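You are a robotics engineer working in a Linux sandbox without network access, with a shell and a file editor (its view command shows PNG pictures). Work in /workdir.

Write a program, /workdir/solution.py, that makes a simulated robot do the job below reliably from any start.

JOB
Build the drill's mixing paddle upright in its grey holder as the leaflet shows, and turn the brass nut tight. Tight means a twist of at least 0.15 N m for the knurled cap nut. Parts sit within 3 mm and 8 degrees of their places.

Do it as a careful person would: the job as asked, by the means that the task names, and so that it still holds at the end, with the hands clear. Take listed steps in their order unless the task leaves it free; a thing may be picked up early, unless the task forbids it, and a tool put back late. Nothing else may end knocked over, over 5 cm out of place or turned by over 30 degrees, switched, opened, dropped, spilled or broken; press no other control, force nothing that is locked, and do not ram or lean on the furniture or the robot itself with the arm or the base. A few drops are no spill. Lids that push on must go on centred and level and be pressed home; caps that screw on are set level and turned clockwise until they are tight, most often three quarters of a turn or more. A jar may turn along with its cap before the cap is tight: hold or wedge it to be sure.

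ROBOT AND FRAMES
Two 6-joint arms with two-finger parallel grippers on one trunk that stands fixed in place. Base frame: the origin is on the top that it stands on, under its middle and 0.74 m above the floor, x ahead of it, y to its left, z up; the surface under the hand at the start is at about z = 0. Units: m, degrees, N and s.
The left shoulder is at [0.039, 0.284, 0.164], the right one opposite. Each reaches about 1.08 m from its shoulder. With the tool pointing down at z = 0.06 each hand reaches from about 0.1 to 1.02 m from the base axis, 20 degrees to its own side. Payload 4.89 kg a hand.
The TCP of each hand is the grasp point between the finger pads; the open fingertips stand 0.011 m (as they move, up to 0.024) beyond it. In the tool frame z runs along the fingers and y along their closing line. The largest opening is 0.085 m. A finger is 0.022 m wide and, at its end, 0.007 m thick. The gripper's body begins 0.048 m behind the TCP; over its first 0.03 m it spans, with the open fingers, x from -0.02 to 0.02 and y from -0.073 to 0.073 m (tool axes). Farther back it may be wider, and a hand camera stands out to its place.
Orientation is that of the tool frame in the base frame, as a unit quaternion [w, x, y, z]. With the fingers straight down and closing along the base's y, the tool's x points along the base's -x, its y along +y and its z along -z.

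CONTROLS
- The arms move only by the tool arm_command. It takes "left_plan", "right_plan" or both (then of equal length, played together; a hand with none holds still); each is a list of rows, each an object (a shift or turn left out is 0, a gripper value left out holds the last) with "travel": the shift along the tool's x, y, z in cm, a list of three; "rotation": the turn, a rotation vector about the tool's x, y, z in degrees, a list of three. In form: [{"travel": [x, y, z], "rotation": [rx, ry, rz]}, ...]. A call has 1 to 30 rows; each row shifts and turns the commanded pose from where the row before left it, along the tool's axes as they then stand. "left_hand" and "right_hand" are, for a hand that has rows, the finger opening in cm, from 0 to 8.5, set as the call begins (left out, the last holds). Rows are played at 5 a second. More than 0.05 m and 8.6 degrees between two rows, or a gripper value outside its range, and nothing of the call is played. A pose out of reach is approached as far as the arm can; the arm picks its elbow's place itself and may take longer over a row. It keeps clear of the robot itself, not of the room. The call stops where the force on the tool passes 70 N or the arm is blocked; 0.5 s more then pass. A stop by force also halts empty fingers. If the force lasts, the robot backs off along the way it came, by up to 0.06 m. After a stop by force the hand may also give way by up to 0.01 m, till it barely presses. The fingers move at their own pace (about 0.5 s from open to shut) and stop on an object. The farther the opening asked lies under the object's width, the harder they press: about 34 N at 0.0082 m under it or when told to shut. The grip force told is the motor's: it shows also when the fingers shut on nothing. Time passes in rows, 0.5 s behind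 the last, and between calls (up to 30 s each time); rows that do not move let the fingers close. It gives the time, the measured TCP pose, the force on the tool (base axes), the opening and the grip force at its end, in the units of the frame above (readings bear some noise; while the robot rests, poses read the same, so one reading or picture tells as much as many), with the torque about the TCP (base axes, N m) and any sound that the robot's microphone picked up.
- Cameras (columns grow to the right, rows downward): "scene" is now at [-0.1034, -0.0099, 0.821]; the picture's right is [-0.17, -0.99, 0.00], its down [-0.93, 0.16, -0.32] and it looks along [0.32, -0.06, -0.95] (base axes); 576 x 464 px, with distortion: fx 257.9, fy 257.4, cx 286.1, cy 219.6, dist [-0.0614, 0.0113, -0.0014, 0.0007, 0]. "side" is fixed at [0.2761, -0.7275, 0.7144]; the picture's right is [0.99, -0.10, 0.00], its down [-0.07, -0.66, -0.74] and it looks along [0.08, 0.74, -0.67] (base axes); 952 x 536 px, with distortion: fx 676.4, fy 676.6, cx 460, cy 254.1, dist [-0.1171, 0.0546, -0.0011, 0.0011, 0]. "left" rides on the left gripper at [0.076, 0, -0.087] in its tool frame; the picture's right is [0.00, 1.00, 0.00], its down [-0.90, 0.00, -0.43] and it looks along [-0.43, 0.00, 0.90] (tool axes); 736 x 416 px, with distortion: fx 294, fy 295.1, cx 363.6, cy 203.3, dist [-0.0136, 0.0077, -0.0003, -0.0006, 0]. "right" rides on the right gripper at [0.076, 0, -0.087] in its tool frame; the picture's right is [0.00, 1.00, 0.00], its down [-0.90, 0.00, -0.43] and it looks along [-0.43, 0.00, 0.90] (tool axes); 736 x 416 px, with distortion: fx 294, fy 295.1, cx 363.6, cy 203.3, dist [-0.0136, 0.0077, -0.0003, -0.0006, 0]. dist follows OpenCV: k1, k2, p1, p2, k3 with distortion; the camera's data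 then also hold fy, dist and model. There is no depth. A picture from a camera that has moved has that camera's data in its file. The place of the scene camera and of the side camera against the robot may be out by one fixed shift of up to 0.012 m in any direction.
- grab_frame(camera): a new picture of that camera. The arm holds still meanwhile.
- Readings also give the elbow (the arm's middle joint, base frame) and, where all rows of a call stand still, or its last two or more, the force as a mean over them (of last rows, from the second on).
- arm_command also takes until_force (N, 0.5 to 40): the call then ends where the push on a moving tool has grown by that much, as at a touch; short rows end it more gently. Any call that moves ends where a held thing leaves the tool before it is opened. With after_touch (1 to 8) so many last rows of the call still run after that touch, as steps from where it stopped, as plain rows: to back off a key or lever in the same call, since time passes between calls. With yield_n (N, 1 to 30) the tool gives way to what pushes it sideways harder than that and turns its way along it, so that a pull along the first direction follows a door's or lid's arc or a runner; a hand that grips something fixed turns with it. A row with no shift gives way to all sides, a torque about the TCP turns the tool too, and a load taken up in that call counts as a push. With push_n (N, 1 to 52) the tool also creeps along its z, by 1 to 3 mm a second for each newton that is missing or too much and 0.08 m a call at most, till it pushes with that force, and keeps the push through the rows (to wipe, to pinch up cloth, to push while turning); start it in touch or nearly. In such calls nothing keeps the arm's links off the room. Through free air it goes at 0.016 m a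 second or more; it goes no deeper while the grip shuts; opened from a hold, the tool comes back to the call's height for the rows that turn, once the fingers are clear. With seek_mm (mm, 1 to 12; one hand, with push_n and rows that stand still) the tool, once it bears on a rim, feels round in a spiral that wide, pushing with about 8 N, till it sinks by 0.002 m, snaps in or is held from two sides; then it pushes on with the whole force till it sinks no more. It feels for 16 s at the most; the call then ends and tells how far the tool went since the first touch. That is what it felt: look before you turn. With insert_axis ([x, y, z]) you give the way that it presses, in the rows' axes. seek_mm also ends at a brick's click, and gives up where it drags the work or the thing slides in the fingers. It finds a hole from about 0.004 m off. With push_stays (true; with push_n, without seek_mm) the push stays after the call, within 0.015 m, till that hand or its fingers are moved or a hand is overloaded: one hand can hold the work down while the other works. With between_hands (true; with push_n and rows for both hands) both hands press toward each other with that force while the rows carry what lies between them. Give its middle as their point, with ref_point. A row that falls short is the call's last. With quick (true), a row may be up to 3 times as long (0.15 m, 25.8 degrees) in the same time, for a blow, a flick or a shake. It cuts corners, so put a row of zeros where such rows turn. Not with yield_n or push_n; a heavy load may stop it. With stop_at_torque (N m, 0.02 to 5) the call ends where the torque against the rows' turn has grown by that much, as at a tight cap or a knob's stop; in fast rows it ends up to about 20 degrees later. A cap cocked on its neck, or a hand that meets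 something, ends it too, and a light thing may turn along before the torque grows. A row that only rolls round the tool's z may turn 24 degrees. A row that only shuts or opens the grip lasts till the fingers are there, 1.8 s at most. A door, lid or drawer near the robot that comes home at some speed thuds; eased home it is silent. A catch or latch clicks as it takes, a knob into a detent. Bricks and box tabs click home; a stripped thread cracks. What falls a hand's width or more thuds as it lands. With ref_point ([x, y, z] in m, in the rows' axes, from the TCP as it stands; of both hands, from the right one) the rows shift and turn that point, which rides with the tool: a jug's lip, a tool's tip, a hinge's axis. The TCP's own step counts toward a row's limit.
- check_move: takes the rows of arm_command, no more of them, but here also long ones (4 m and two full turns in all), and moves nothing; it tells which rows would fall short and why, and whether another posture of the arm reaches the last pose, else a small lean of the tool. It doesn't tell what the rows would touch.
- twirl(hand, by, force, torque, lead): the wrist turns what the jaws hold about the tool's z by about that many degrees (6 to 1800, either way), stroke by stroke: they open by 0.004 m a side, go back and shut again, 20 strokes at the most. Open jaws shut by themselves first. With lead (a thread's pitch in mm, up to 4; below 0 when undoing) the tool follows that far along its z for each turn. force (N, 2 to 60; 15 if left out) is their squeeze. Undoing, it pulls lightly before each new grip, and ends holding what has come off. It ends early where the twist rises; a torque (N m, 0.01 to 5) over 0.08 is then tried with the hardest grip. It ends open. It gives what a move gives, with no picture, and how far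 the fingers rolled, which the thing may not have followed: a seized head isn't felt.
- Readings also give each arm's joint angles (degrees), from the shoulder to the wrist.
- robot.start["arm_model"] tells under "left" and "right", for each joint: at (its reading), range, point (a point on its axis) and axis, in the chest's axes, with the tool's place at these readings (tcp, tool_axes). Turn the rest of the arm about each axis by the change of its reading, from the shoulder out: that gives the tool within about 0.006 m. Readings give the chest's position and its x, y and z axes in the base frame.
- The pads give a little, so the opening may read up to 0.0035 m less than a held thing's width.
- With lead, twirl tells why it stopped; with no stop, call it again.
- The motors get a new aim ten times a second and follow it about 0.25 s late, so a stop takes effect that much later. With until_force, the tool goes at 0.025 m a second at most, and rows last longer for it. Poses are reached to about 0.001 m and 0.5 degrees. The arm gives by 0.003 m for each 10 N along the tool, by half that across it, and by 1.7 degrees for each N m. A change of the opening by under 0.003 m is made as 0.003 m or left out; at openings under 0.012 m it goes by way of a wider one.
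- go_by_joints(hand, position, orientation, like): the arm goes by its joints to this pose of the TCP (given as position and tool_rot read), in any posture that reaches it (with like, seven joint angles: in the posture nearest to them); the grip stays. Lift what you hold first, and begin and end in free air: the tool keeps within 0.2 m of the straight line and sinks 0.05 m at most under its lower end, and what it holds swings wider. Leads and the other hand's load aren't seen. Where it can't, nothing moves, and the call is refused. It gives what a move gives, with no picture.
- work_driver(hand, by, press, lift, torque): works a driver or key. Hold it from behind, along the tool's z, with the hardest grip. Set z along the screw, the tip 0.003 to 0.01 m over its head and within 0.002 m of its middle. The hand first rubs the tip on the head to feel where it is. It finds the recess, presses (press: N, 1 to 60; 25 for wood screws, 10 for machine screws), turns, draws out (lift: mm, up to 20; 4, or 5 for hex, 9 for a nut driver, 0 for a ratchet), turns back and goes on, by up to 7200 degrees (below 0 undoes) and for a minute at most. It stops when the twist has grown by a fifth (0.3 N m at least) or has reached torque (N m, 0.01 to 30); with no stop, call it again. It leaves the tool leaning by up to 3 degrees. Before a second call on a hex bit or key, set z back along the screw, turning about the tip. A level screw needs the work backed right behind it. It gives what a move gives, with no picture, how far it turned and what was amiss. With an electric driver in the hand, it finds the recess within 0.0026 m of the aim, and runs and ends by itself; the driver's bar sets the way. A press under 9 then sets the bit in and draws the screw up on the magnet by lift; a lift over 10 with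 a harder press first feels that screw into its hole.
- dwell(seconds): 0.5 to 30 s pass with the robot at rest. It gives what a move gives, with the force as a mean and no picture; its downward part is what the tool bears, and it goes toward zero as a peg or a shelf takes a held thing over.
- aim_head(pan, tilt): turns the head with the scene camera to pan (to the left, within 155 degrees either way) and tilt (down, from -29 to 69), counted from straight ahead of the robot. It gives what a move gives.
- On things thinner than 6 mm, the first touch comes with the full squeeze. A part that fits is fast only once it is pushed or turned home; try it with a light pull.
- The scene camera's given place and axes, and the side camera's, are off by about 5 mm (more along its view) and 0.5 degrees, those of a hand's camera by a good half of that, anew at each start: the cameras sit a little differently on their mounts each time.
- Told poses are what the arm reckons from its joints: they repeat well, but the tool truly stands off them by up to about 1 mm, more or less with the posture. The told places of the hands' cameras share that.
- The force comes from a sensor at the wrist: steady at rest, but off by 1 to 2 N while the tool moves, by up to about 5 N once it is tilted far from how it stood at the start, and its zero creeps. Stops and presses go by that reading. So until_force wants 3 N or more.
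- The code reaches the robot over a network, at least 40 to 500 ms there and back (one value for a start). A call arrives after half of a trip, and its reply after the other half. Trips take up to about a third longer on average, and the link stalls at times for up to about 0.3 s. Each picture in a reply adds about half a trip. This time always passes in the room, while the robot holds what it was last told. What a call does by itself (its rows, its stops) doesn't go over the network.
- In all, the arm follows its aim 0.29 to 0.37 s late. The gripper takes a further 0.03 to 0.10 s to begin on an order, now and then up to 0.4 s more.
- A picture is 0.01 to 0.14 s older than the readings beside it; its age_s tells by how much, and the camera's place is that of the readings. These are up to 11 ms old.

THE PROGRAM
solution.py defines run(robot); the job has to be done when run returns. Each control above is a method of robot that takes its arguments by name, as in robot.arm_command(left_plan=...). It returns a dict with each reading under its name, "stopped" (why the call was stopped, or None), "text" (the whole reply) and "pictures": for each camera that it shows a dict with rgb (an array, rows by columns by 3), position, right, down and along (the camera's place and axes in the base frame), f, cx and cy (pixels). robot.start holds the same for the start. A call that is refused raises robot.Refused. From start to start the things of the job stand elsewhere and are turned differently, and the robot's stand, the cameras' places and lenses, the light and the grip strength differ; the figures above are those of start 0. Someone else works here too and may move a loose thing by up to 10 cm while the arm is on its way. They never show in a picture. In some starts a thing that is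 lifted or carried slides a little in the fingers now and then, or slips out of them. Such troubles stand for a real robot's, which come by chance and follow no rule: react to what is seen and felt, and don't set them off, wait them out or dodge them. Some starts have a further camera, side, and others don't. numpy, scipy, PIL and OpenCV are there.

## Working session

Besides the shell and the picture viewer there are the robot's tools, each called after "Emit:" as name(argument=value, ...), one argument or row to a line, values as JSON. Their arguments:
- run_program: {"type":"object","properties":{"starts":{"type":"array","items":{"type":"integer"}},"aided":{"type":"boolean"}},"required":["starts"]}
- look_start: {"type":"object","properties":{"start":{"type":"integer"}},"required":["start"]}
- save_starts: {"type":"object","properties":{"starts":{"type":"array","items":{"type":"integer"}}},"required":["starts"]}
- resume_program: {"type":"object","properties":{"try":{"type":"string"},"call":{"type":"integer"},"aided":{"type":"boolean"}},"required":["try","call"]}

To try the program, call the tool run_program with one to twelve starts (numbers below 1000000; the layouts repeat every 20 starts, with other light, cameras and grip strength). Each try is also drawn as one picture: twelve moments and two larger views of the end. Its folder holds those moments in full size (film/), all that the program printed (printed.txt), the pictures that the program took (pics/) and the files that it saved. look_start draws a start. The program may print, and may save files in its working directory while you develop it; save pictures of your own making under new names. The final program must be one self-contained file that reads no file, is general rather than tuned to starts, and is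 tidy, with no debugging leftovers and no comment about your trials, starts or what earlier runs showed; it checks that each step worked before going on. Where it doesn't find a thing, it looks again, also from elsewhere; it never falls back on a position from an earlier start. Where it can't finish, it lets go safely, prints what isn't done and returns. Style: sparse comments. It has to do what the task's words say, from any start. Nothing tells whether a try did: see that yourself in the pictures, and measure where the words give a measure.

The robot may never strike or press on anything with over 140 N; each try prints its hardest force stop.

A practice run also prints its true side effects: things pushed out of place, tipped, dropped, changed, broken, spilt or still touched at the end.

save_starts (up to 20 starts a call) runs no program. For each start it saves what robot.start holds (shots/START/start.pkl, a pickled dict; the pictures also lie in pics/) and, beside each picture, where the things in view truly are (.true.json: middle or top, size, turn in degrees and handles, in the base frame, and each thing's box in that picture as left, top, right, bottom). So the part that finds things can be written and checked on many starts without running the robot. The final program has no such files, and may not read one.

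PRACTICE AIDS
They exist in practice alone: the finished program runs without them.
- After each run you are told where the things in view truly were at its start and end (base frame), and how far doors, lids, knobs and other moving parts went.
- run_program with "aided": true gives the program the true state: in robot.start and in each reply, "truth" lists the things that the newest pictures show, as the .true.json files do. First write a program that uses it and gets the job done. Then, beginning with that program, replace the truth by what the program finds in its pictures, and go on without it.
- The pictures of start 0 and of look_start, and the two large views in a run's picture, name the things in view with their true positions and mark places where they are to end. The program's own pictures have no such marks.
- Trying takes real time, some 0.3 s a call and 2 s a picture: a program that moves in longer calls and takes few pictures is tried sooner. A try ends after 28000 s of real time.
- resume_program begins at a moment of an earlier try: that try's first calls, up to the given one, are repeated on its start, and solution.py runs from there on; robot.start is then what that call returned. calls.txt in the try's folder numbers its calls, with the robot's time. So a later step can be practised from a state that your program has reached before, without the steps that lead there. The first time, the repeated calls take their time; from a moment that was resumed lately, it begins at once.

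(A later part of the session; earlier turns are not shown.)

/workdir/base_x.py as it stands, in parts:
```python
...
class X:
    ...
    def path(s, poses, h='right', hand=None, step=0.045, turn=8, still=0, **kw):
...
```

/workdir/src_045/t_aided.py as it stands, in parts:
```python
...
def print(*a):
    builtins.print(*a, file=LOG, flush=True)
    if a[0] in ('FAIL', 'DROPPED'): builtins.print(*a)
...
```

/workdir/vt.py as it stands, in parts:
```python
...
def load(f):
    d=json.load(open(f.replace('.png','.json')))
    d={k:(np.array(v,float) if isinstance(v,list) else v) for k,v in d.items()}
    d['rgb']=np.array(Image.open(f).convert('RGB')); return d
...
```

Emit:
run_program(
  starts=[402,403,404,405,406,407,408,409,410,411,412,413],
)

```text
start 402: the program ran to its end; ended at 522 s after 250 calls; force stops 0; side effects: none; picture: runs/045_start402/film.png
truly, at the start (base frame, m): paddle holder middle [0.147, -0.213, 0.019], turned 17.0 degrees; paddle shaft middle [0.225, -0.03, 0.114], turned -90.0 degrees; splash guard middle [0.21, 0.15, 0.019], turned -90.0 degrees; long spacer middle [0.26, 0.017, 0.031], turned -177.0 degrees; six-blade turbine middle [0.079, 0.264, 0.012], turned 177.0 degrees; short spacer middle [0.145, -0.015, 0.018], turned 106.0 degrees; three-blade propeller middle [0.105, 0.077, 0.02], turned -70.0 degrees; knurled cap nut middle [0.128, -0.094, 0.009], turned -45.0 degrees; paddle leaflet middle [0.452, 0.061, 0.133], turned -84.0 degrees
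truly, at the end (base frame, m): paddle holder middle [0.147, -0.213, 0.019], turned 17.0 degrees; paddle shaft middle [0.147, -0.214, 0.111], turned -101.0 degrees; splash guard middle [0.147, -0.213, 0.084], turned -86.0 degrees; long spacer middle [0.147, -0.213, 0.118], turned 176.0 degrees; six-blade turbine middle [0.147, -0.214, 0.152], turned -163.0 degrees; short spacer middle [0.147, -0.213, 0.174], turned 111.0 degrees; three-blade propeller middle [0.146, -0.217, 0.196], turned -101.0 degrees; knurled cap nut middle [0.147, -0.213, 0.218], turned -39.0 degrees; paddle parts board middle [0.17, 0.075, 0.02], turned -90.0 degrees; paddle leaflet middle [0.452, 0.061, 0.133], turned -84.0 degrees
The paddle is built and its nut is tight.

start 403: the program ran to its end; ended at 545 s after 258 calls; force stops 0; side effects: none; picture: runs/045_start403/film.png
truly, at the start (base frame, m): paddle holder middle [0.195, -0.188, 0.019], turned -91.0 degrees; paddle shaft middle [0.225, -0.03, 0.114], turned -90.0 degrees; splash guard middle [0.249, 0.231, 0.017], turned -178.0 degrees; long spacer middle [0.23, 0.045, 0.031], turned -90.0 degrees; six-blade turbine middle [0.109, 0.276, 0.012], turned -175.0 degrees; short spacer middle [0.162, -0.022, 0.018], turned 179.0 degrees; three-blade propeller middle [0.105, 0.077, 0.02], turned -70.0 degrees; knurled cap nut middle [0.079, -0.106, 0.009], turned 99.0 degrees; paddle leaflet middle [0.458, 0.088, 0.133], turned -97.0 degrees
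truly, at the end (base frame, m): paddle holder middle [0.195, -0.188, 0.019], turned -91.0 degrees; paddle shaft middle [0.194, -0.187, 0.111], turned -90.0 degrees; splash guard middle [0.195, -0.187, 0.084], turned 175.0 degrees; long spacer middle [0.195, -0.188, 0.118], turned -77.0 degrees; six-blade turbine middle [0.194, -0.188, 0.152], turned 149.0 degrees; short spacer middle [0.195, -0.188, 0.174], turned -165.0 degrees; three-blade propeller middle [0.194, -0.191, 0.196], turned -90.0 degrees; knurled cap nut middle [0.194, -0.187, 0.218], turned 144.0 degrees; paddle parts board middle [0.17, 0.075, 0.02], turned -90.0 degrees; paddle leaflet middle [0.458, 0.088, 0.133], turned -97.0 degrees
The paddle is built and its nut is tight.

start 404: the program ran to its end; ended at 516 s after 257 calls; force stops 0; side effects: none; picture: runs/045_start404/film.png
truly, at the start (base frame, m): paddle holder middle [0.179, -0.195, 0.019], turned -72.0 degrees; paddle shaft middle [0.225, -0.03, 0.114], turned -90.0 degrees; splash guard middle [0.203, 0.212, 0.019], turned 146.0 degrees; long spacer middle [0.23, 0.045, 0.031], turned -90.0 degrees; six-blade turbine middle [0.041, 0.177, 0.012], turned -147.0 degrees; three-blade propeller middle [0.177, 0.086, 0.02], turned 104.0 degrees; knurled cap nut middle [0.171, 0.002, 0.017], turned 100.0 degrees; paddle leaflet middle [0.456, 0.052, 0.133], turned -102.0 degrees
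truly, at the end (base frame, m): paddle holder middle [0.179, -0.195, 0.019], turned -72.0 degrees; paddle shaft middle [0.179, -0.195, 0.111], turned -71.0 degrees; splash guard middle [0.178, -0.195, 0.084], turned 149.0 degrees; long spacer middle [0.178, -0.195, 0.118], turned -78.0 degrees; six-blade turbine middle [0.178, -0.195, 0.152], turned -132.0 degrees; short spacer middle [0.179, -0.195, 0.174], turned -142.0 degrees; three-blade propeller middle [0.181, -0.192, 0.196], turned 48.0 degrees; knurled cap nut middle [0.178, -0.195, 0.218], turned 51.0 degrees; paddle parts board middle [0.17, 0.075, 0.02], turned -90.0 degrees; paddle leaflet middle [0.456, 0.052, 0.133], turned -102.0 degrees
propeller: the fingers missed the propeller
The paddle is built and its nut is tight.

start 405: the program ran to its end; ended at 509 s after 239 calls; force stops 0; side effects: none; picture: runs/045_start405/film.png
truly, at the start (base frame, m): paddle holder middle [0.145, -0.183, 0.019], turned 19.0 degrees; paddle shaft middle [0.225, -0.03, 0.114], turned -90.0 degrees; splash guard middle [0.254, 0.143, 0.019], turned 93.0 degrees; long spacer middle [0.248, 0.02, 0.031], turned -54.0 degrees; six-blade turbine middle [0.066, 0.27, 0.012], turned 133.0 degrees; short spacer middle [0.111, -0.102, 0.01], turned 163.0 degrees; three-blade propeller middle [0.131, 0.07, 0.02], turned 100.0 degrees; knurled cap nut middle [0.093, 0.017, 0.017], turned -18.0 degrees; paddle leaflet middle [0.459, 0.066, 0.133], turned -97.0 degrees
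truly, at the end (base frame, m): paddle holder middle [0.145, -0.183, 0.019], turned 19.0 degrees; paddle shaft middle [0.146, -0.182, 0.111], turned -99.0 degrees; splash guard middle [0.145, -0.182, 0.084], turned 98.0 degrees; long spacer middle [0.145, -0.182, 0.118], turned -63.0 degrees; six-blade turbine middle [0.146, -0.182, 0.152], turned 139.0 degrees; short spacer middle [0.146, -0.183, 0.174], turned 138.0 degrees; three-blade propeller middle [0.143, -0.18, 0.196], turned 140.0 degrees; knurled cap nut middle [0.145, -0.182, 0.218], turned 19.0 degrees; paddle parts board middle [0.17, 0.075, 0.02], turned -90.0 degrees; paddle leaflet middle [0.459, 0.066, 0.133], turned -97.0 degrees
The paddle is built and its nut is tight.

start 406: the program ran to its end; ended at 554 s after 280 calls; force stops 0; side effects: none; picture: runs/045_start406/film.png
truly, at the start (base frame, m): paddle holder middle [0.158, -0.178, 0.019], turned -132.0 degrees; paddle shaft middle [0.225, -0.03, 0.114], turned -90.0 degrees; splash guard middle [0.253, 0.221, 0.018], turned 59.0 degrees; long spacer middle [0.256, 0.019, 0.031], turned 38.0 degrees; six-blade turbine middle [0.058, 0.154, 0.018], turned -159.0 degrees; short spacer middle [0.167, -0.021, 0.018], turned 113.0 degrees; three-blade propeller middle [0.19, 0.061, 0.02], turned -108.0 degrees; knurled cap nut middle [0.113, -0.079, 0.009], turned -130.0 degrees; paddle leaflet middle [0.442, 0.043, 0.133], turned -90.0 degrees
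truly, at the end (base frame, m): paddle holder middle [0.158, -0.178, 0.019], turned -132.0 degrees; paddle shaft middle [0.158, -0.178, 0.111], turned -70.0 degrees; splash guard middle [0.158, -0.178, 0.084], turned 60.0 degrees; long spacer middle [0.158, -0.178, 0.118], turned 43.0 degrees; six-blade turbine middle [0.158, -0.178, 0.152], turned -132.0 degrees; short spacer middle [0.158, -0.178, 0.174], turned 146.0 degrees; three-blade propeller middle [0.155, -0.18, 0.196], turned -129.0 degrees; knurled cap nut middle [0.158, -0.178, 0.218], turned -10.0 degrees; paddle parts board middle [0.17, 0.075, 0.02], turned -90.0 degrees; paddle leaflet middle [0.442, 0.043, 0.133], turned -90.0 degrees
The paddle is built and its nut is tight.

start 407: the program ran to its end; ended at 477 s after 243 calls; force stops 0; side effects: none; picture: runs/045_start407/film.png
truly, at the start (base frame, m): paddle holder middle [0.198, -0.061, 0.019], turned 150.0 degrees; paddle shaft middle [0.225, 0.07, 0.114], turned -90.0 degrees; splash guard middle [0.249, 0.225, 0.019], turned 101.0 degrees; long spacer middle [0.306, 0.117, 0.023], turned 136.0 degrees; six-blade turbine middle [0.193, 0.331, 0.017], turned -155.0 degrees; short spacer middle [0.165, 0.145, 0.018], turned -90.0 degrees; three-blade propeller middle [0.105, 0.177, 0.02], turned -70.0 degrees; knurled cap nut middle [0.168, 0.101, 0.017], turned -58.0 degrees; paddle leaflet middle [0.446, 0.192, 0.133], turned -90.0 degrees; paddle parts board middle [0.17, 0.175, 0.02], turned -90.0 degrees
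truly, at the end (base frame, m): paddle holder middle [0.198, -0.061, 0.019], turned 150.0 degrees; paddle shaft middle [0.198, -0.062, 0.111], turned -89.0 degrees; splash guard middle [0.198, -0.061, 0.084], turned 102.0 degrees; long spacer middle [0.197, -0.062, 0.118], turned 130.0 degrees; six-blade turbine middle [0.197, -0.062, 0.152], turned 151.0 degrees; short spacer middle [0.197, -0.062, 0.174], turned -102.0 degrees; three-blade propeller middle [0.198, -0.065, 0.196], turned -87.0 degrees; knurled cap nut middle [0.198, -0.062, 0.218], turned -119.0 degrees; paddle parts board middle [0.17, 0.175, 0.02], turned -90.0 degrees; paddle leaflet middle [0.446, 0.192, 0.133], turned -90.0 degrees
The paddle is built and its nut is tight.

start 408: the program ran to its end; ended at 495 s after 249 calls; force stops 0; side effects: none; picture: runs/045_start408/film.png
truly, at the start (base frame, m): paddle holder middle [0.19, -0.189, 0.019], turned 100.0 degrees; paddle shaft middle [0.225, -0.03, 0.114], turned -90.0 degrees; splash guard middle [0.21, 0.268, 0.011], turned 2.0 degrees; long spacer middle [0.23, 0.045, 0.031], turned -90.0 degrees; six-blade turbine middle [0.057, 0.154, 0.017], turned 161.0 degrees; short spacer middle [0.167, -0.013, 0.018], turned -91.0 degrees; three-blade propeller middle [0.105, 0.077, 0.02], turned -70.0 degrees; knurled cap nut middle [0.14, 0.023, 0.017], turned 5.0 degrees; paddle leaflet middle [0.454, 0.023, 0.133], turned -95.0 degrees
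truly, at the end (base frame, m): paddle holder middle [0.19, -0.189, 0.019], turned 100.0 degrees; paddle shaft middle [0.19, -0.189, 0.111], turned -79.0 degrees; splash guard middle [0.19, -0.189, 0.084], turned 7.0 degrees; long spacer middle [0.19, -0.189, 0.118], turned -80.0 degrees; six-blade turbine middle [0.19, -0.189, 0.152], turned 160.0 degrees; short spacer middle [0.19, -0.189, 0.174], turned -63.0 degrees; three-blade propeller middle [0.193, -0.19, 0.196], turned -20.0 degrees; knurled cap nut middle [0.19, -0.189, 0.218], turned 1.0 degrees; paddle leaflet middle [0.454, 0.023, 0.133], turned -95.0 degrees; paddle parts board middle [0.17, 0.075, 0.02], turned -90.0 degrees
The paddle is built and its nut is tight.

start 409: the program ran to its end; ended at 507 s after 258 calls; force stops 0; side effects: none; picture: runs/045_start409/film.png
truly, at the start (base frame, m): paddle holder middle [0.141, -0.137, 0.019], turned 42.0 degrees; paddle shaft middle [0.225, 0.02, 0.114], turned -90.0 degrees; splash guard middle [0.211, 0.257, 0.019], turned 15.0 degrees; long spacer middle [0.23, 0.095, 0.031], turned -90.0 degrees; six-blade turbine middle [0.061, 0.275, 0.017], turned 171.0 degrees; short spacer middle [0.159, -0.009, 0.018], turned 131.0 degrees; three-blade propeller middle [0.148, 0.124, 0.02], turned -105.0 degrees; knurled cap nut middle [0.166, 0.04, 0.017], turned -164.0 degrees; paddle leaflet middle [0.412, 0.11, 0.133], turned -91.0 degrees; paddle parts board middle [0.17, 0.125, 0.02], turned -90.0 degrees
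truly, at the end (base frame, m): paddle holder middle [0.141, -0.137, 0.019], turned 42.0 degrees; paddle shaft middle [0.141, -0.137, 0.111], turned -77.0 degrees; splash guard middle [0.142, -0.137, 0.084], turned 12.0 degrees; long spacer middle [0.141, -0.137, 0.118], turned -72.0 degrees; six-blade turbine middle [0.141, -0.137, 0.152], turned 162.0 degrees; short spacer middle [0.141, -0.137, 0.174], turned 173.0 degrees; three-blade propeller middle [0.142, -0.141, 0.196], turned -77.0 degrees; knurled cap nut middle [0.141, -0.137, 0.218], turned -119.0 degrees; paddle parts board middle [0.17, 0.125, 0.02], turned -90.0 degrees; paddle leaflet middle [0.412, 0.11, 0.133], turned -91.0 degrees
short spacer: the fingers missed the short spacer
The paddle is built and its nut is tight.

start 410: the program ran to its end; ended at 516 s after 242 calls; force stops 0; side effects: none; picture: runs/045_start410/film.png
truly, at the start (base frame, m): paddle holder middle [0.194, -0.179, 0.019], turned -106.0 degrees; paddle shaft middle [0.225, -0.03, 0.114], turned -90.0 degrees; splash guard middle [0.243, 0.146, 0.019], turned -11.0 degrees; long spacer middle [0.23, 0.045, 0.031], turned -90.0 degrees; six-blade turbine middle [0.101, 0.243, 0.012], turned -126.0 degrees; short spacer middle [0.165, 0.045, 0.018], turned -90.0 degrees; three-blade propeller middle [0.105, 0.077, 0.02], turned -70.0 degrees; knurled cap nut middle [0.143, -0.009, 0.017], turned 70.0 degrees; paddle leaflet middle [0.439, 0.074, 0.133], turned -84.0 degrees
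truly, at the end (base frame, m): paddle holder middle [0.194, -0.179, 0.019], turned -106.0 degrees; paddle shaft middle [0.194, -0.179, 0.111], turned -105.0 degrees; splash guard middle [0.194, -0.179, 0.084], turned -14.0 degrees; long spacer middle [0.194, -0.179, 0.118], turned -85.0 degrees; six-blade turbine middle [0.194, -0.179, 0.152], turned -105.0 degrees; short spacer middle [0.194, -0.179, 0.174], turned -91.0 degrees; three-blade propeller middle [0.193, -0.182, 0.196], turned -104.0 degrees; knurled cap nut middle [0.194, -0.179, 0.218], turned 87.0 degrees; paddle parts board middle [0.17, 0.075, 0.02], turned -90.0 degrees; paddle leaflet middle [0.439, 0.074, 0.133], turned -84.0 degrees
The paddle is built and its nut is tight.

start 411: the program ran to its end; ended at 533 s after 274 calls; force stops 0; side effects: none; picture: runs/045_start411/film.png
truly, at the start (base frame, m): paddle holder middle [0.19, -0.183, 0.019], turned -101.0 degrees; paddle shaft middle [0.225, -0.03, 0.114], turned -90.0 degrees; splash guard middle [0.238, 0.202, 0.019], turned -123.0 degrees; long spacer middle [0.234, 0.017, 0.031], turned -178.0 degrees; six-blade turbine middle [0.058, 0.183, 0.018], turned -175.0 degrees; short spacer middle [0.163, -0.007, 0.018], turned -138.0 degrees; three-blade propeller middle [0.121, 0.088, 0.02], turned -153.0 degrees; knurled cap nut middle [0.081, -0.156, 0.009], turned -43.0 degrees; paddle leaflet middle [0.454, 0.034, 0.133], turned -93.0 degrees
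truly, at the end (base frame, m): paddle holder middle [0.19, -0.182, 0.019], turned -101.0 degrees; paddle shaft middle [0.19, -0.182, 0.111], turned -103.0 degrees; splash guard middle [0.19, -0.182, 0.084], turned -115.0 degrees; long spacer middle [0.189, -0.182, 0.118], turned 147.0 degrees; six-blade turbine middle [0.19, -0.182, 0.152], turned 136.0 degrees; short spacer middle [0.189, -0.182, 0.174], turned -119.0 degrees; three-blade propeller middle [0.189, -0.186, 0.196], turned -99.0 degrees; knurled cap nut middle [0.19, -0.182, 0.218], turned -145.0 degrees; paddle leaflet middle [0.454, 0.034, 0.133], turned -93.0 degrees; paddle parts board middle [0.17, 0.075, 0.02], turned -90.0 degrees
The paddle is built and its nut is tight.

start 412: the program ran to its end; ended at 509 s after 256 calls; force stops 0; side effects: none; picture: runs/045_start412/film.png
truly, at the start (base frame, m): paddle holder middle [0.208, -0.154, 0.019], turned -117.0 degrees; paddle shaft middle [0.225, -0.03, 0.114], turned -90.0 degrees; splash guard middle [0.236, 0.173, 0.019], turned -120.0 degrees; long spacer middle [0.223, 0.018, 0.031], turned 85.0 degrees; six-blade turbine middle [0.098, 0.198, 0.02], turned 93.0 degrees; short spacer middle [0.123, -0.148, 0.01], turned -6.0 degrees; three-blade propeller middle [0.105, 0.077, 0.02], turned -70.0 degrees; knurled cap nut middle [0.103, 0.019, 0.017], turned 26.0 degrees; paddle leaflet middle [0.455, 0.053, 0.133], turned -79.0 degrees
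truly, at the end (base frame, m): paddle holder middle [0.208, -0.154, 0.019], turned -117.0 degrees; paddle shaft middle [0.208, -0.154, 0.111], turned -115.0 degrees; splash guard middle [0.208, -0.154, 0.084], turned -111.0 degrees; long spacer middle [0.208, -0.154, 0.118], turned 47.0 degrees; six-blade turbine middle [0.208, -0.154, 0.152], turned 64.0 degrees; short spacer middle [0.208, -0.154, 0.174], turned 56.0 degrees; three-blade propeller middle [0.206, -0.157, 0.196], turned -116.0 degrees; knurled cap nut middle [0.208, -0.154, 0.218], turned 32.0 degrees; paddle leaflet middle [0.455, 0.053, 0.133], turned -79.0 degrees; paddle parts board middle [0.17, 0.075, 0.02], turned -90.0 degrees
propeller: the fingers missed the propeller
The paddle is built and its nut is tight.

start 413: the program ran to its end; ended at 492 s after 242 calls; force stops 0; side effects: none; picture: runs/045_start413/film.png
truly, at the start (base frame, m): paddle holder middle [0.161, -0.178, 0.019], turned -9.0 degrees; paddle shaft middle [0.225, -0.03, 0.114], turned -90.0 degrees; splash guard middle [0.165, 0.178, 0.019], turned -90.0 degrees; long spacer middle [0.243, 0.012, 0.031], turned 133.0 degrees; six-blade turbine middle [0.054, 0.257, 0.012], turned -166.0 degrees; short spacer middle [0.165, 0.045, 0.018], turned -90.0 degrees; three-blade propeller middle [0.105, 0.077, 0.02], turned -70.0 degrees; knurled cap nut middle [0.155, -0.024, 0.017], turned -81.0 degrees; paddle leaflet middle [0.41, 0.053, 0.133], turned -88.0 degrees
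truly, at the end (base frame, m): paddle holder middle [0.161, -0.178, 0.019], turned -9.0 degrees; paddle shaft middle [0.161, -0.178, 0.111], turned -68.0 degrees; splash guard middle [0.161, -0.178, 0.084], turned -95.0 degrees; long spacer middle [0.161, -0.178, 0.118], turned 110.0 degrees; six-blade turbine middle [0.161, -0.178, 0.152], turned 170.0 degrees; short spacer middle [0.161, -0.178, 0.174], turned -88.0 degrees; three-blade propeller middle [0.159, -0.181, 0.196], turned -129.0 degrees; knurled cap nut middle [0.161, -0.178, 0.218], turned -43.0 degrees; paddle leaflet middle [0.41, 0.053, 0.133], turned -88.0 degrees; paddle parts board middle [0.17, 0.075, 0.02], turned -90.0 degrees
The paddle is built and its nut is tight.
```

```bash
cd /workdir && ls runs/045_start404; head -5 runs/045_start404/calls.txt | cut -c1-250; grep -n -i "twirl" runs/045_start404/calls.txt | cut -c1-300; for d in runs/045_*; do echo "$d thud/left: $(grep -ci 'thud\|left the tool\|crack' $d/calls.txt) twirls: $(grep -ci twirl $d/calls.txt) pics: $(ls $d/pics/*.png | wc -l)"; done; ls runs/045_start404/pics | head -80 | tr '\n' ' '; grep -h "twirl" runs/043_start341/log.txt | cut -c1-420
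```

```text
calls.txt
film
film.png
pics
printed.txt
solution.py
1 6.8 s arm_command
2 10.9 s arm_command
3 12.0 s arm_command
4 12.2 s check_move
5 15.7 s arm_command
233:233 373.2 s twirl
234:234 426.9 s twirl
235:235 486.9 s twirl
runs/045_start402 thud/left: 0 twirls: 3 pics: 49
runs/045_start403 thud/left: 0 twirls: 4 pics: 54
runs/045_start404 thud/left: 0 twirls: 3 pics: 52
runs/045_start405 thud/left: 0 twirls: 4 pics: 49
runs/045_start406 thud/left: 0 twirls: 4 pics: 56
runs/045_start407 thud/left: 0 twirls: 4 pics: 49
runs/045_start408 thud/left: 0 twirls: 4 pics: 51
runs/045_start409 thud/left: 0 twirls: 4 pics: 52
runs/045_start410 thud/left: 0 twirls: 4 pics: 49
runs/045_start411 thud/left: 0 twirls: 4 pics: 56
runs/045_start412 thud/left: 0 twirls: 4 pics: 52
runs/045_start413 thud/left: 0 twirls: 3 pics: 49
000_left.json 000_left.png 000_right.json 000_right.png 000_scene.json 000_scene.png 000_side.json 000_side.png 008_right.json 008_right.png 012_right.json 012_right.png 015_right.json 015_right.png 019_right.json 019_right.png 022_right.json 022_right.png 026_right.json 026_right.png 031_right.json 031_right.png 034_right.json 034_right.png 044_right.json 044_right.png 048_right.json 048_right.png 060_right.json 060_right.png 065_right.json 065_right.png 067_right.json 067_right.png 077_right.json 077_right.png 082_right.json 082_right.png 092_right.json 092_right.png 096_right.json 096_right.png 099_right.json 099_right.png 108_right.json 108_right.png 113_right.json 113_right.png 123_right.json 123_right.png 128_right.json 128_right.png 130_right.json 130_right.png 139_right.json 139_right.png 144_right.json 144_right.png 154_right.json 154_right.png 159_right.json 159_right.png 161_right.json 161_right.png 170_right.json 170_right.png 174_right.json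 174_right.png 184_right.json 184_right.png 189_right.json 189_right.png 191_right.json 191_right.png 200_right.json 200_right.png 203_right.json 203_right.png 205_right.json 205_right.png    #217 t302 twirl {'hand': 'right', 'by': 720, 'force': 15, 'torque': 0.25, 'lead': 0.8} [ 198.9 -208.8  243.3] tilt 0.6 yaw -130.3 F [0.3, 1.0, -0.3] M [-0.11, 0.04, -0.01] op 0.04 fingers rolled: 720.0 strokes: 5
   #218 t352 twirl {'hand': 'right', 'by': 720, 'force': 15, 'torque': 0.25, 'lead': 0.8} [ 199.2 -209.3  240.9] tilt 0.7 yaw -130.3 F [0.3, 0.7, 0.0] M [-0.09, 0.04, -0.01] op 0.0387 fingers rolled: 720.0 strokes: 5
   #219 t402 twirl {'hand': 'right', 'by': 720, 'force': 15, 'torque': 0.25, 'lead': 0.8} [ 199.7 -209.9  238.4] tilt 0.4 yaw -130.3 F [0.1, 1.0, 0.2] M [-0.1, 0.02, -0.02] op 0.0387 fingers rolled: 720.0 strokes: 5
   #220 t423 twirl {'hand': 'right', 'by': 720, 'force': 15, 'torque': 0.25, 'lead': 0.8} [ 200.2 -210.3  238.3] tilt 0.4 yaw 1.7 F [0.3, 1.0, 0.5] M [-0.11, 0.05, -0.01] op 0.0387 fingers rolled: 36.0 strokes: 2 stopped: the twist at the wrist rose to the torque asked for
```

View /workdir/runs/045_start412/film.png

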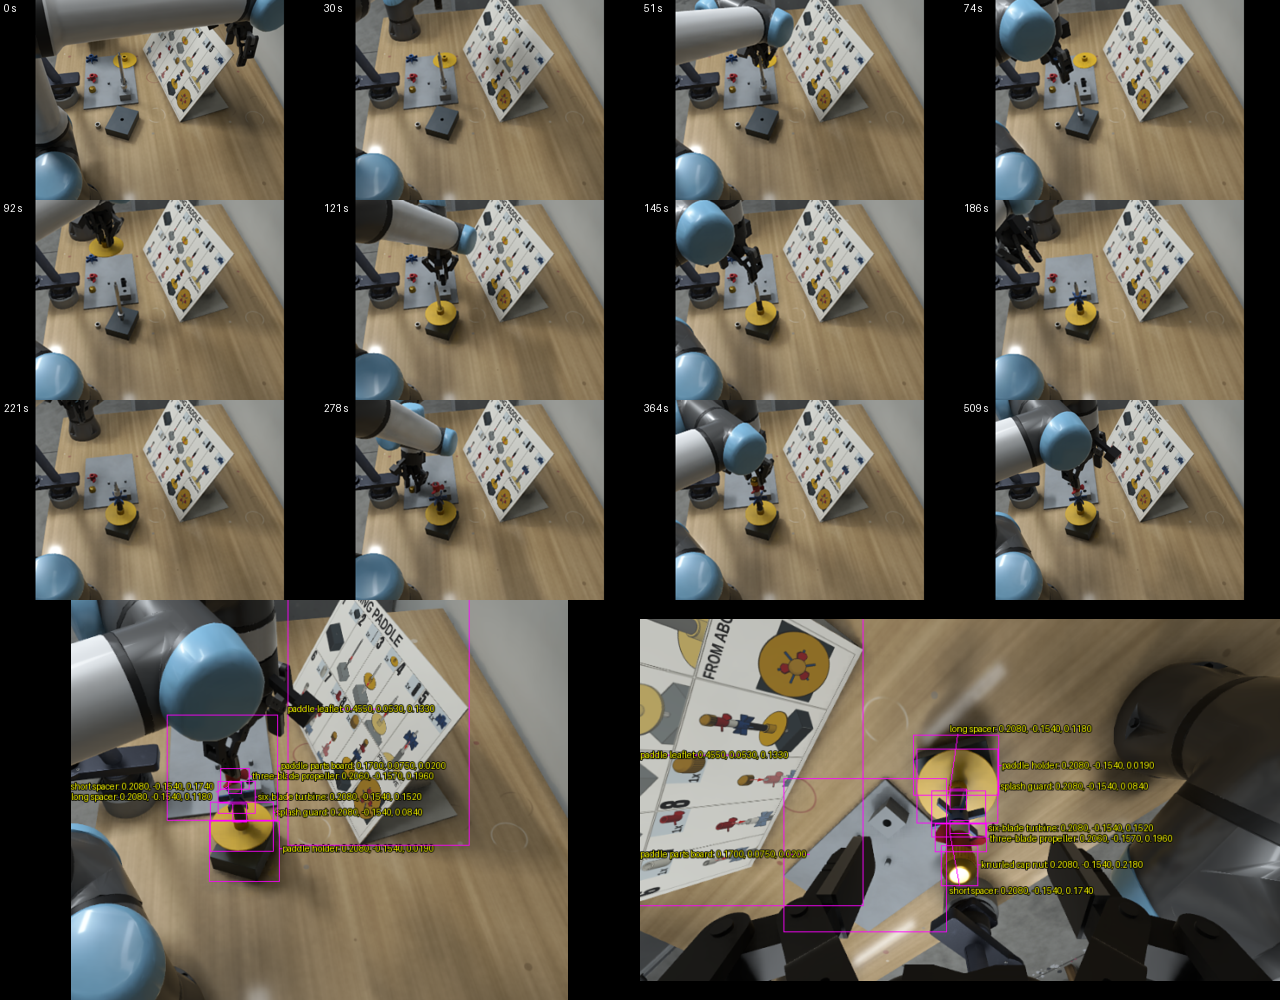

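```bash
cd /workdir && python3 - <<'E'
import glob,json,cv2,numpy as np,os
for s in (403,404,406,408,409,411):
    fs=sorted(glob.glob(f'runs/045_start{s}/pics/*_right.json'))[7:]
    out=[]
    for f in fs:
        d=json.load(open(f)); p=np.array(d['position'])*100
        out.append('%s(%d,%d,%d)'%(os.path.basename(f)[:3],*p))
    print(s,' '.join(out))
E
```

```text
403 032(18,-9,38) 034(18,-9,35) 044(13,-15,38) 049(15,-25,32) 061(12,-29,36) 066(20,18,39) 068(20,16,17) 072(20,18,39) 074(20,18,18) 084(13,-14,38) 089(14,-24,35) 100(11,-28,36) 104(17,0,38) 107(17,0,19) 116(13,-15,38) 121(15,-24,37) 132(12,-29,36) 137(7,20,38) 139(7,20,18) 148(15,-12,38) 153(12,-22,36) 162(8,-24,36) 167(13,-3,40) 169(13,-3,20) 178(16,-11,40) 182(16,-21,37) 192(10,-27,36) 196(5,2,38) 199(5,2,19) 208(15,-13,38) 212(12,-22,36) 221(8,-25,36) 225(-1,-12,37) 228(-3,-10,36) 230(-3,-10,14) 234(-3,-10,36) 236(-3,-10,15) 245(12,-15,36) 249(12,-25,34) 264(10,-27,36) 280(8,-24,36) 283(23,-30,36) 295(12,-29,36) 298(28,-27,36)
404 031(18,-9,38) 034(18,-9,35) 044(24,-21,38) 048(16,-27,32) 060(15,-32,36) 065(15,15,38) 067(15,15,18) 077(11,-15,38) 082(13,-25,35) 092(10,-29,36) 096(17,-1,38) 099(18,-1,19) 108(11,-15,38) 113(13,-25,37) 123(10,-29,36) 128(0,11,38) 130(0,11,18) 139(11,-17,38) 144(15,-26,36) 154(13,-31,36) 159(7,0,40) 161(7,0,19) 170(14,-12,40) 174(14,-22,38) 184(8,-28,36) 189(12,2,38) 191(12,2,19) 200(12,2,38) 203(14,11,38) 205(14,11,19) 214(17,-12,38) 218(10,-19,36) 229(5,-19,36) 233(18,-5,39) 236(18,-5,18) 244(12,-14,39) 249(13,-24,36) 263(10,-29,36) 278(10,-30,36) 281(26,-28,36) 293(11,-30,36) 297(27,-28,36)
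406 030(12,-15,38) 033(12,-15,17) 040(9,-2,39) 042(9,-2,18) 065(18,-9,38) 067(18,-9,35) 077(22,-19,38) 081(14,-25,32) 092(13,-30,36) 096(20,18,39) 099(20,18,18) 108(9,-13,38) 112(11,-23,35) 121(8,-27,36) 126(21,-4,38) 128(21,-4,19) 137(9,-14,38) 141(11,-23,37) 152(8,-27,36) 155(26,-25,36) 160(-1,11,38) 162(-1,10,18) 165(-1,11,38) 167(-1,11,18) 176(9,-15,39) 180(14,-23,37) 192(13,-30,36) 196(11,-3,39) 198(11,-3,19) 207(10,-12,39) 211(12,-22,36) 222(8,-27,36) 226(14,0,38) 228(14,0,19) 237(12,-11,38) 241(9,-21,36) 250(4,-23,36) 254(7,20,38) 256(7,21,17) 265(10,-13,38) 269(11,-24,35) 284(8,-27,36) 299(4,-23,36) 302(19,-29,36) 316(9,-28,36) 319(25,-26,36)
408 031(18,-9,38) 034(18,-9,35) 044(12,-17,38) 048(16,-26,36) 053(16,-24,35) 063(14,-30,36) 068(16,20,38) 070(16,20,17) 080(13,-15,38) 085(14,-25,35) 095(11,-29,36) 099(17,-1,38) 102(17,-1,19) 111(12,-15,38) 115(14,-25,37) 127(11,-29,36) 132(-1,10,38) 135(0,12,39) 138(0,12,19) 147(17,-11,40) 151(14,-20,38) 160(7,-24,36) 165(13,-2,40) 167(13,-2,19) 176(15,-12,40) 180(15,-22,37) 191(9,-27,36) 195(4,3,38) 198(4,3,19) 206(11,-19,38) 211(18,-26,36) 219(18,-31,36) 224(10,-1,39) 226(10,-1,18) 234(14,-13,39) 239(14,-23,36) 254(9,-27,36) 269(8,-25,36) 272(23,-30,36) 284(11,-29,36) 287(28,-27,36)
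409 029(18,-4,38) 032(18,-4,35) 042(20,-16,38) 046(11,-20,32) 056(10,-25,36) 061(16,19,38) 063(16,19,18) 073(7,-10,38) 078(9,-20,35) 090(7,-24,36) 094(18,3,38) 097(18,3,19) 106(8,-10,38) 111(10,-20,37) 122(7,-24,36) 127(-1,19,36) 129(-1,19,16) 138(6,-11,36) 143(8,-21,34) 154(7,-24,36) 159(11,-4,39) 161(11,-4,19) 170(11,-4,39) 173(6,1,40) 175(6,1,19) 184(10,-7,40) 188(11,-17,37) 199(6,-23,36) 203(12,5,38) 205(12,5,19) 214(20,-12,38) 218(15,-21,36) 227(16,-26,36) 231(10,3,39) 234(10,3,18) 242(9,-7,39) 246(9,-17,36) 262(4,-22,36) 277(1,-14,36) 280(12,-26,36) 293(7,-24,36) 296(23,-22,36)
411 032(18,-9,38) 034(18,-9,35) 044(13,-14,38) 048(13,-23,32) 058(10,-27,36) 063(18,14,38) 066(18,14,18) 076(13,-14,38) 080(14,-24,35) 093(11,-28,36) 097(22,-5,38) 100(22,-5,19) 109(13,-14,38) 114(14,-24,37) 125(10,-27,36) 130(-1,14,38) 133(0,13,38) 137(-2,16,38) 139(-2,16,18) 142(-1,19,38) 146(2,17,38) 148(2,17,18) 157(12,-16,38) 161(16,-25,36) 173(14,-29,36) 177(13,-2,40) 180(13,-2,19) 188(15,-11,40) 193(16,-21,38) 202(10,-27,36) 206(7,3,38) 208(7,3,19) 217(12,-19,38) 221(20,-25,36) 231(21,-30,36) 236(9,-16,40) 238(9,-15,19) 247(16,-10,41) 251(17,-20,38) 265(10,-27,36) 282(8,-25,36) 285(24,-29,36) 297(12,-28,36) 300(28,-26,36) 312(10,-27,36) 315(26,-28,36)
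```

```bash
cd /workdir && python3 - <<'E'
import cv2,numpy as np
rows=[]
for s,ks in ((404,(189,191,200)),(409,(159,161,170)),(403,(228,230,234)),(411,(130,139,148))):
    r=[]
    for k in ks:
        im=cv2.imread(f'runs/045_start{s}/pics/{k:03d}_right.png'); im=cv2.resize(im,(490,277),interpolation=cv2.INTER_AREA)
        cv2.putText(im,f'{s} #{k}',(5,20),0,0.6,(0,255,0),2); r.append(im)
    rows.append(np.hstack(r))
cv2.imwrite('v/final_check.png',np.vstack(rows))
E
```

```text
(no output)
```

View /workdir/v/final_check.png

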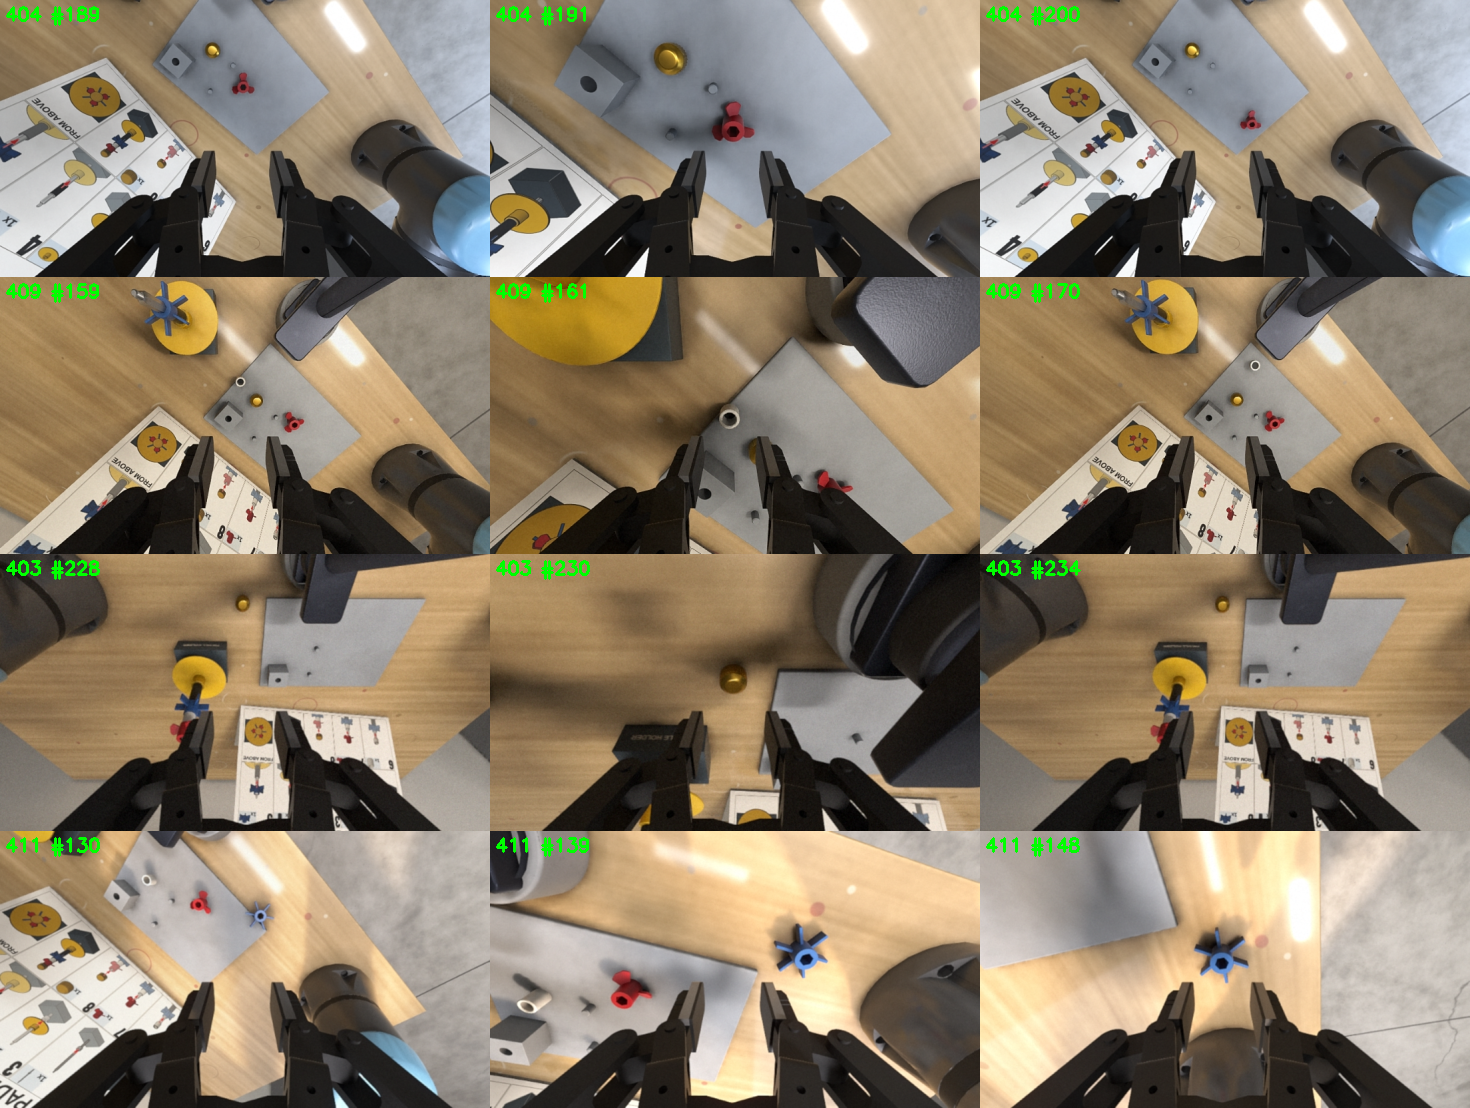

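```bash
cd /workdir && cmp solution.py runs/045_start413/solution.py && echo "solution.py is the file that was tried" && head -12 solution.py
```

```text
solution.py is the file that was tried
"""Builds the mixing paddle in its holder with the right arm and its hand camera."""
import heapq
from contextlib import suppress
from itertools import chain, islice, product

import cv2
import numpy as np
from scipy.spatial import ConvexHull
from scipy.spatial.transform import Rotation

MM = 0.001
UP = np.array([0.0, 0.0, 1.0])
```

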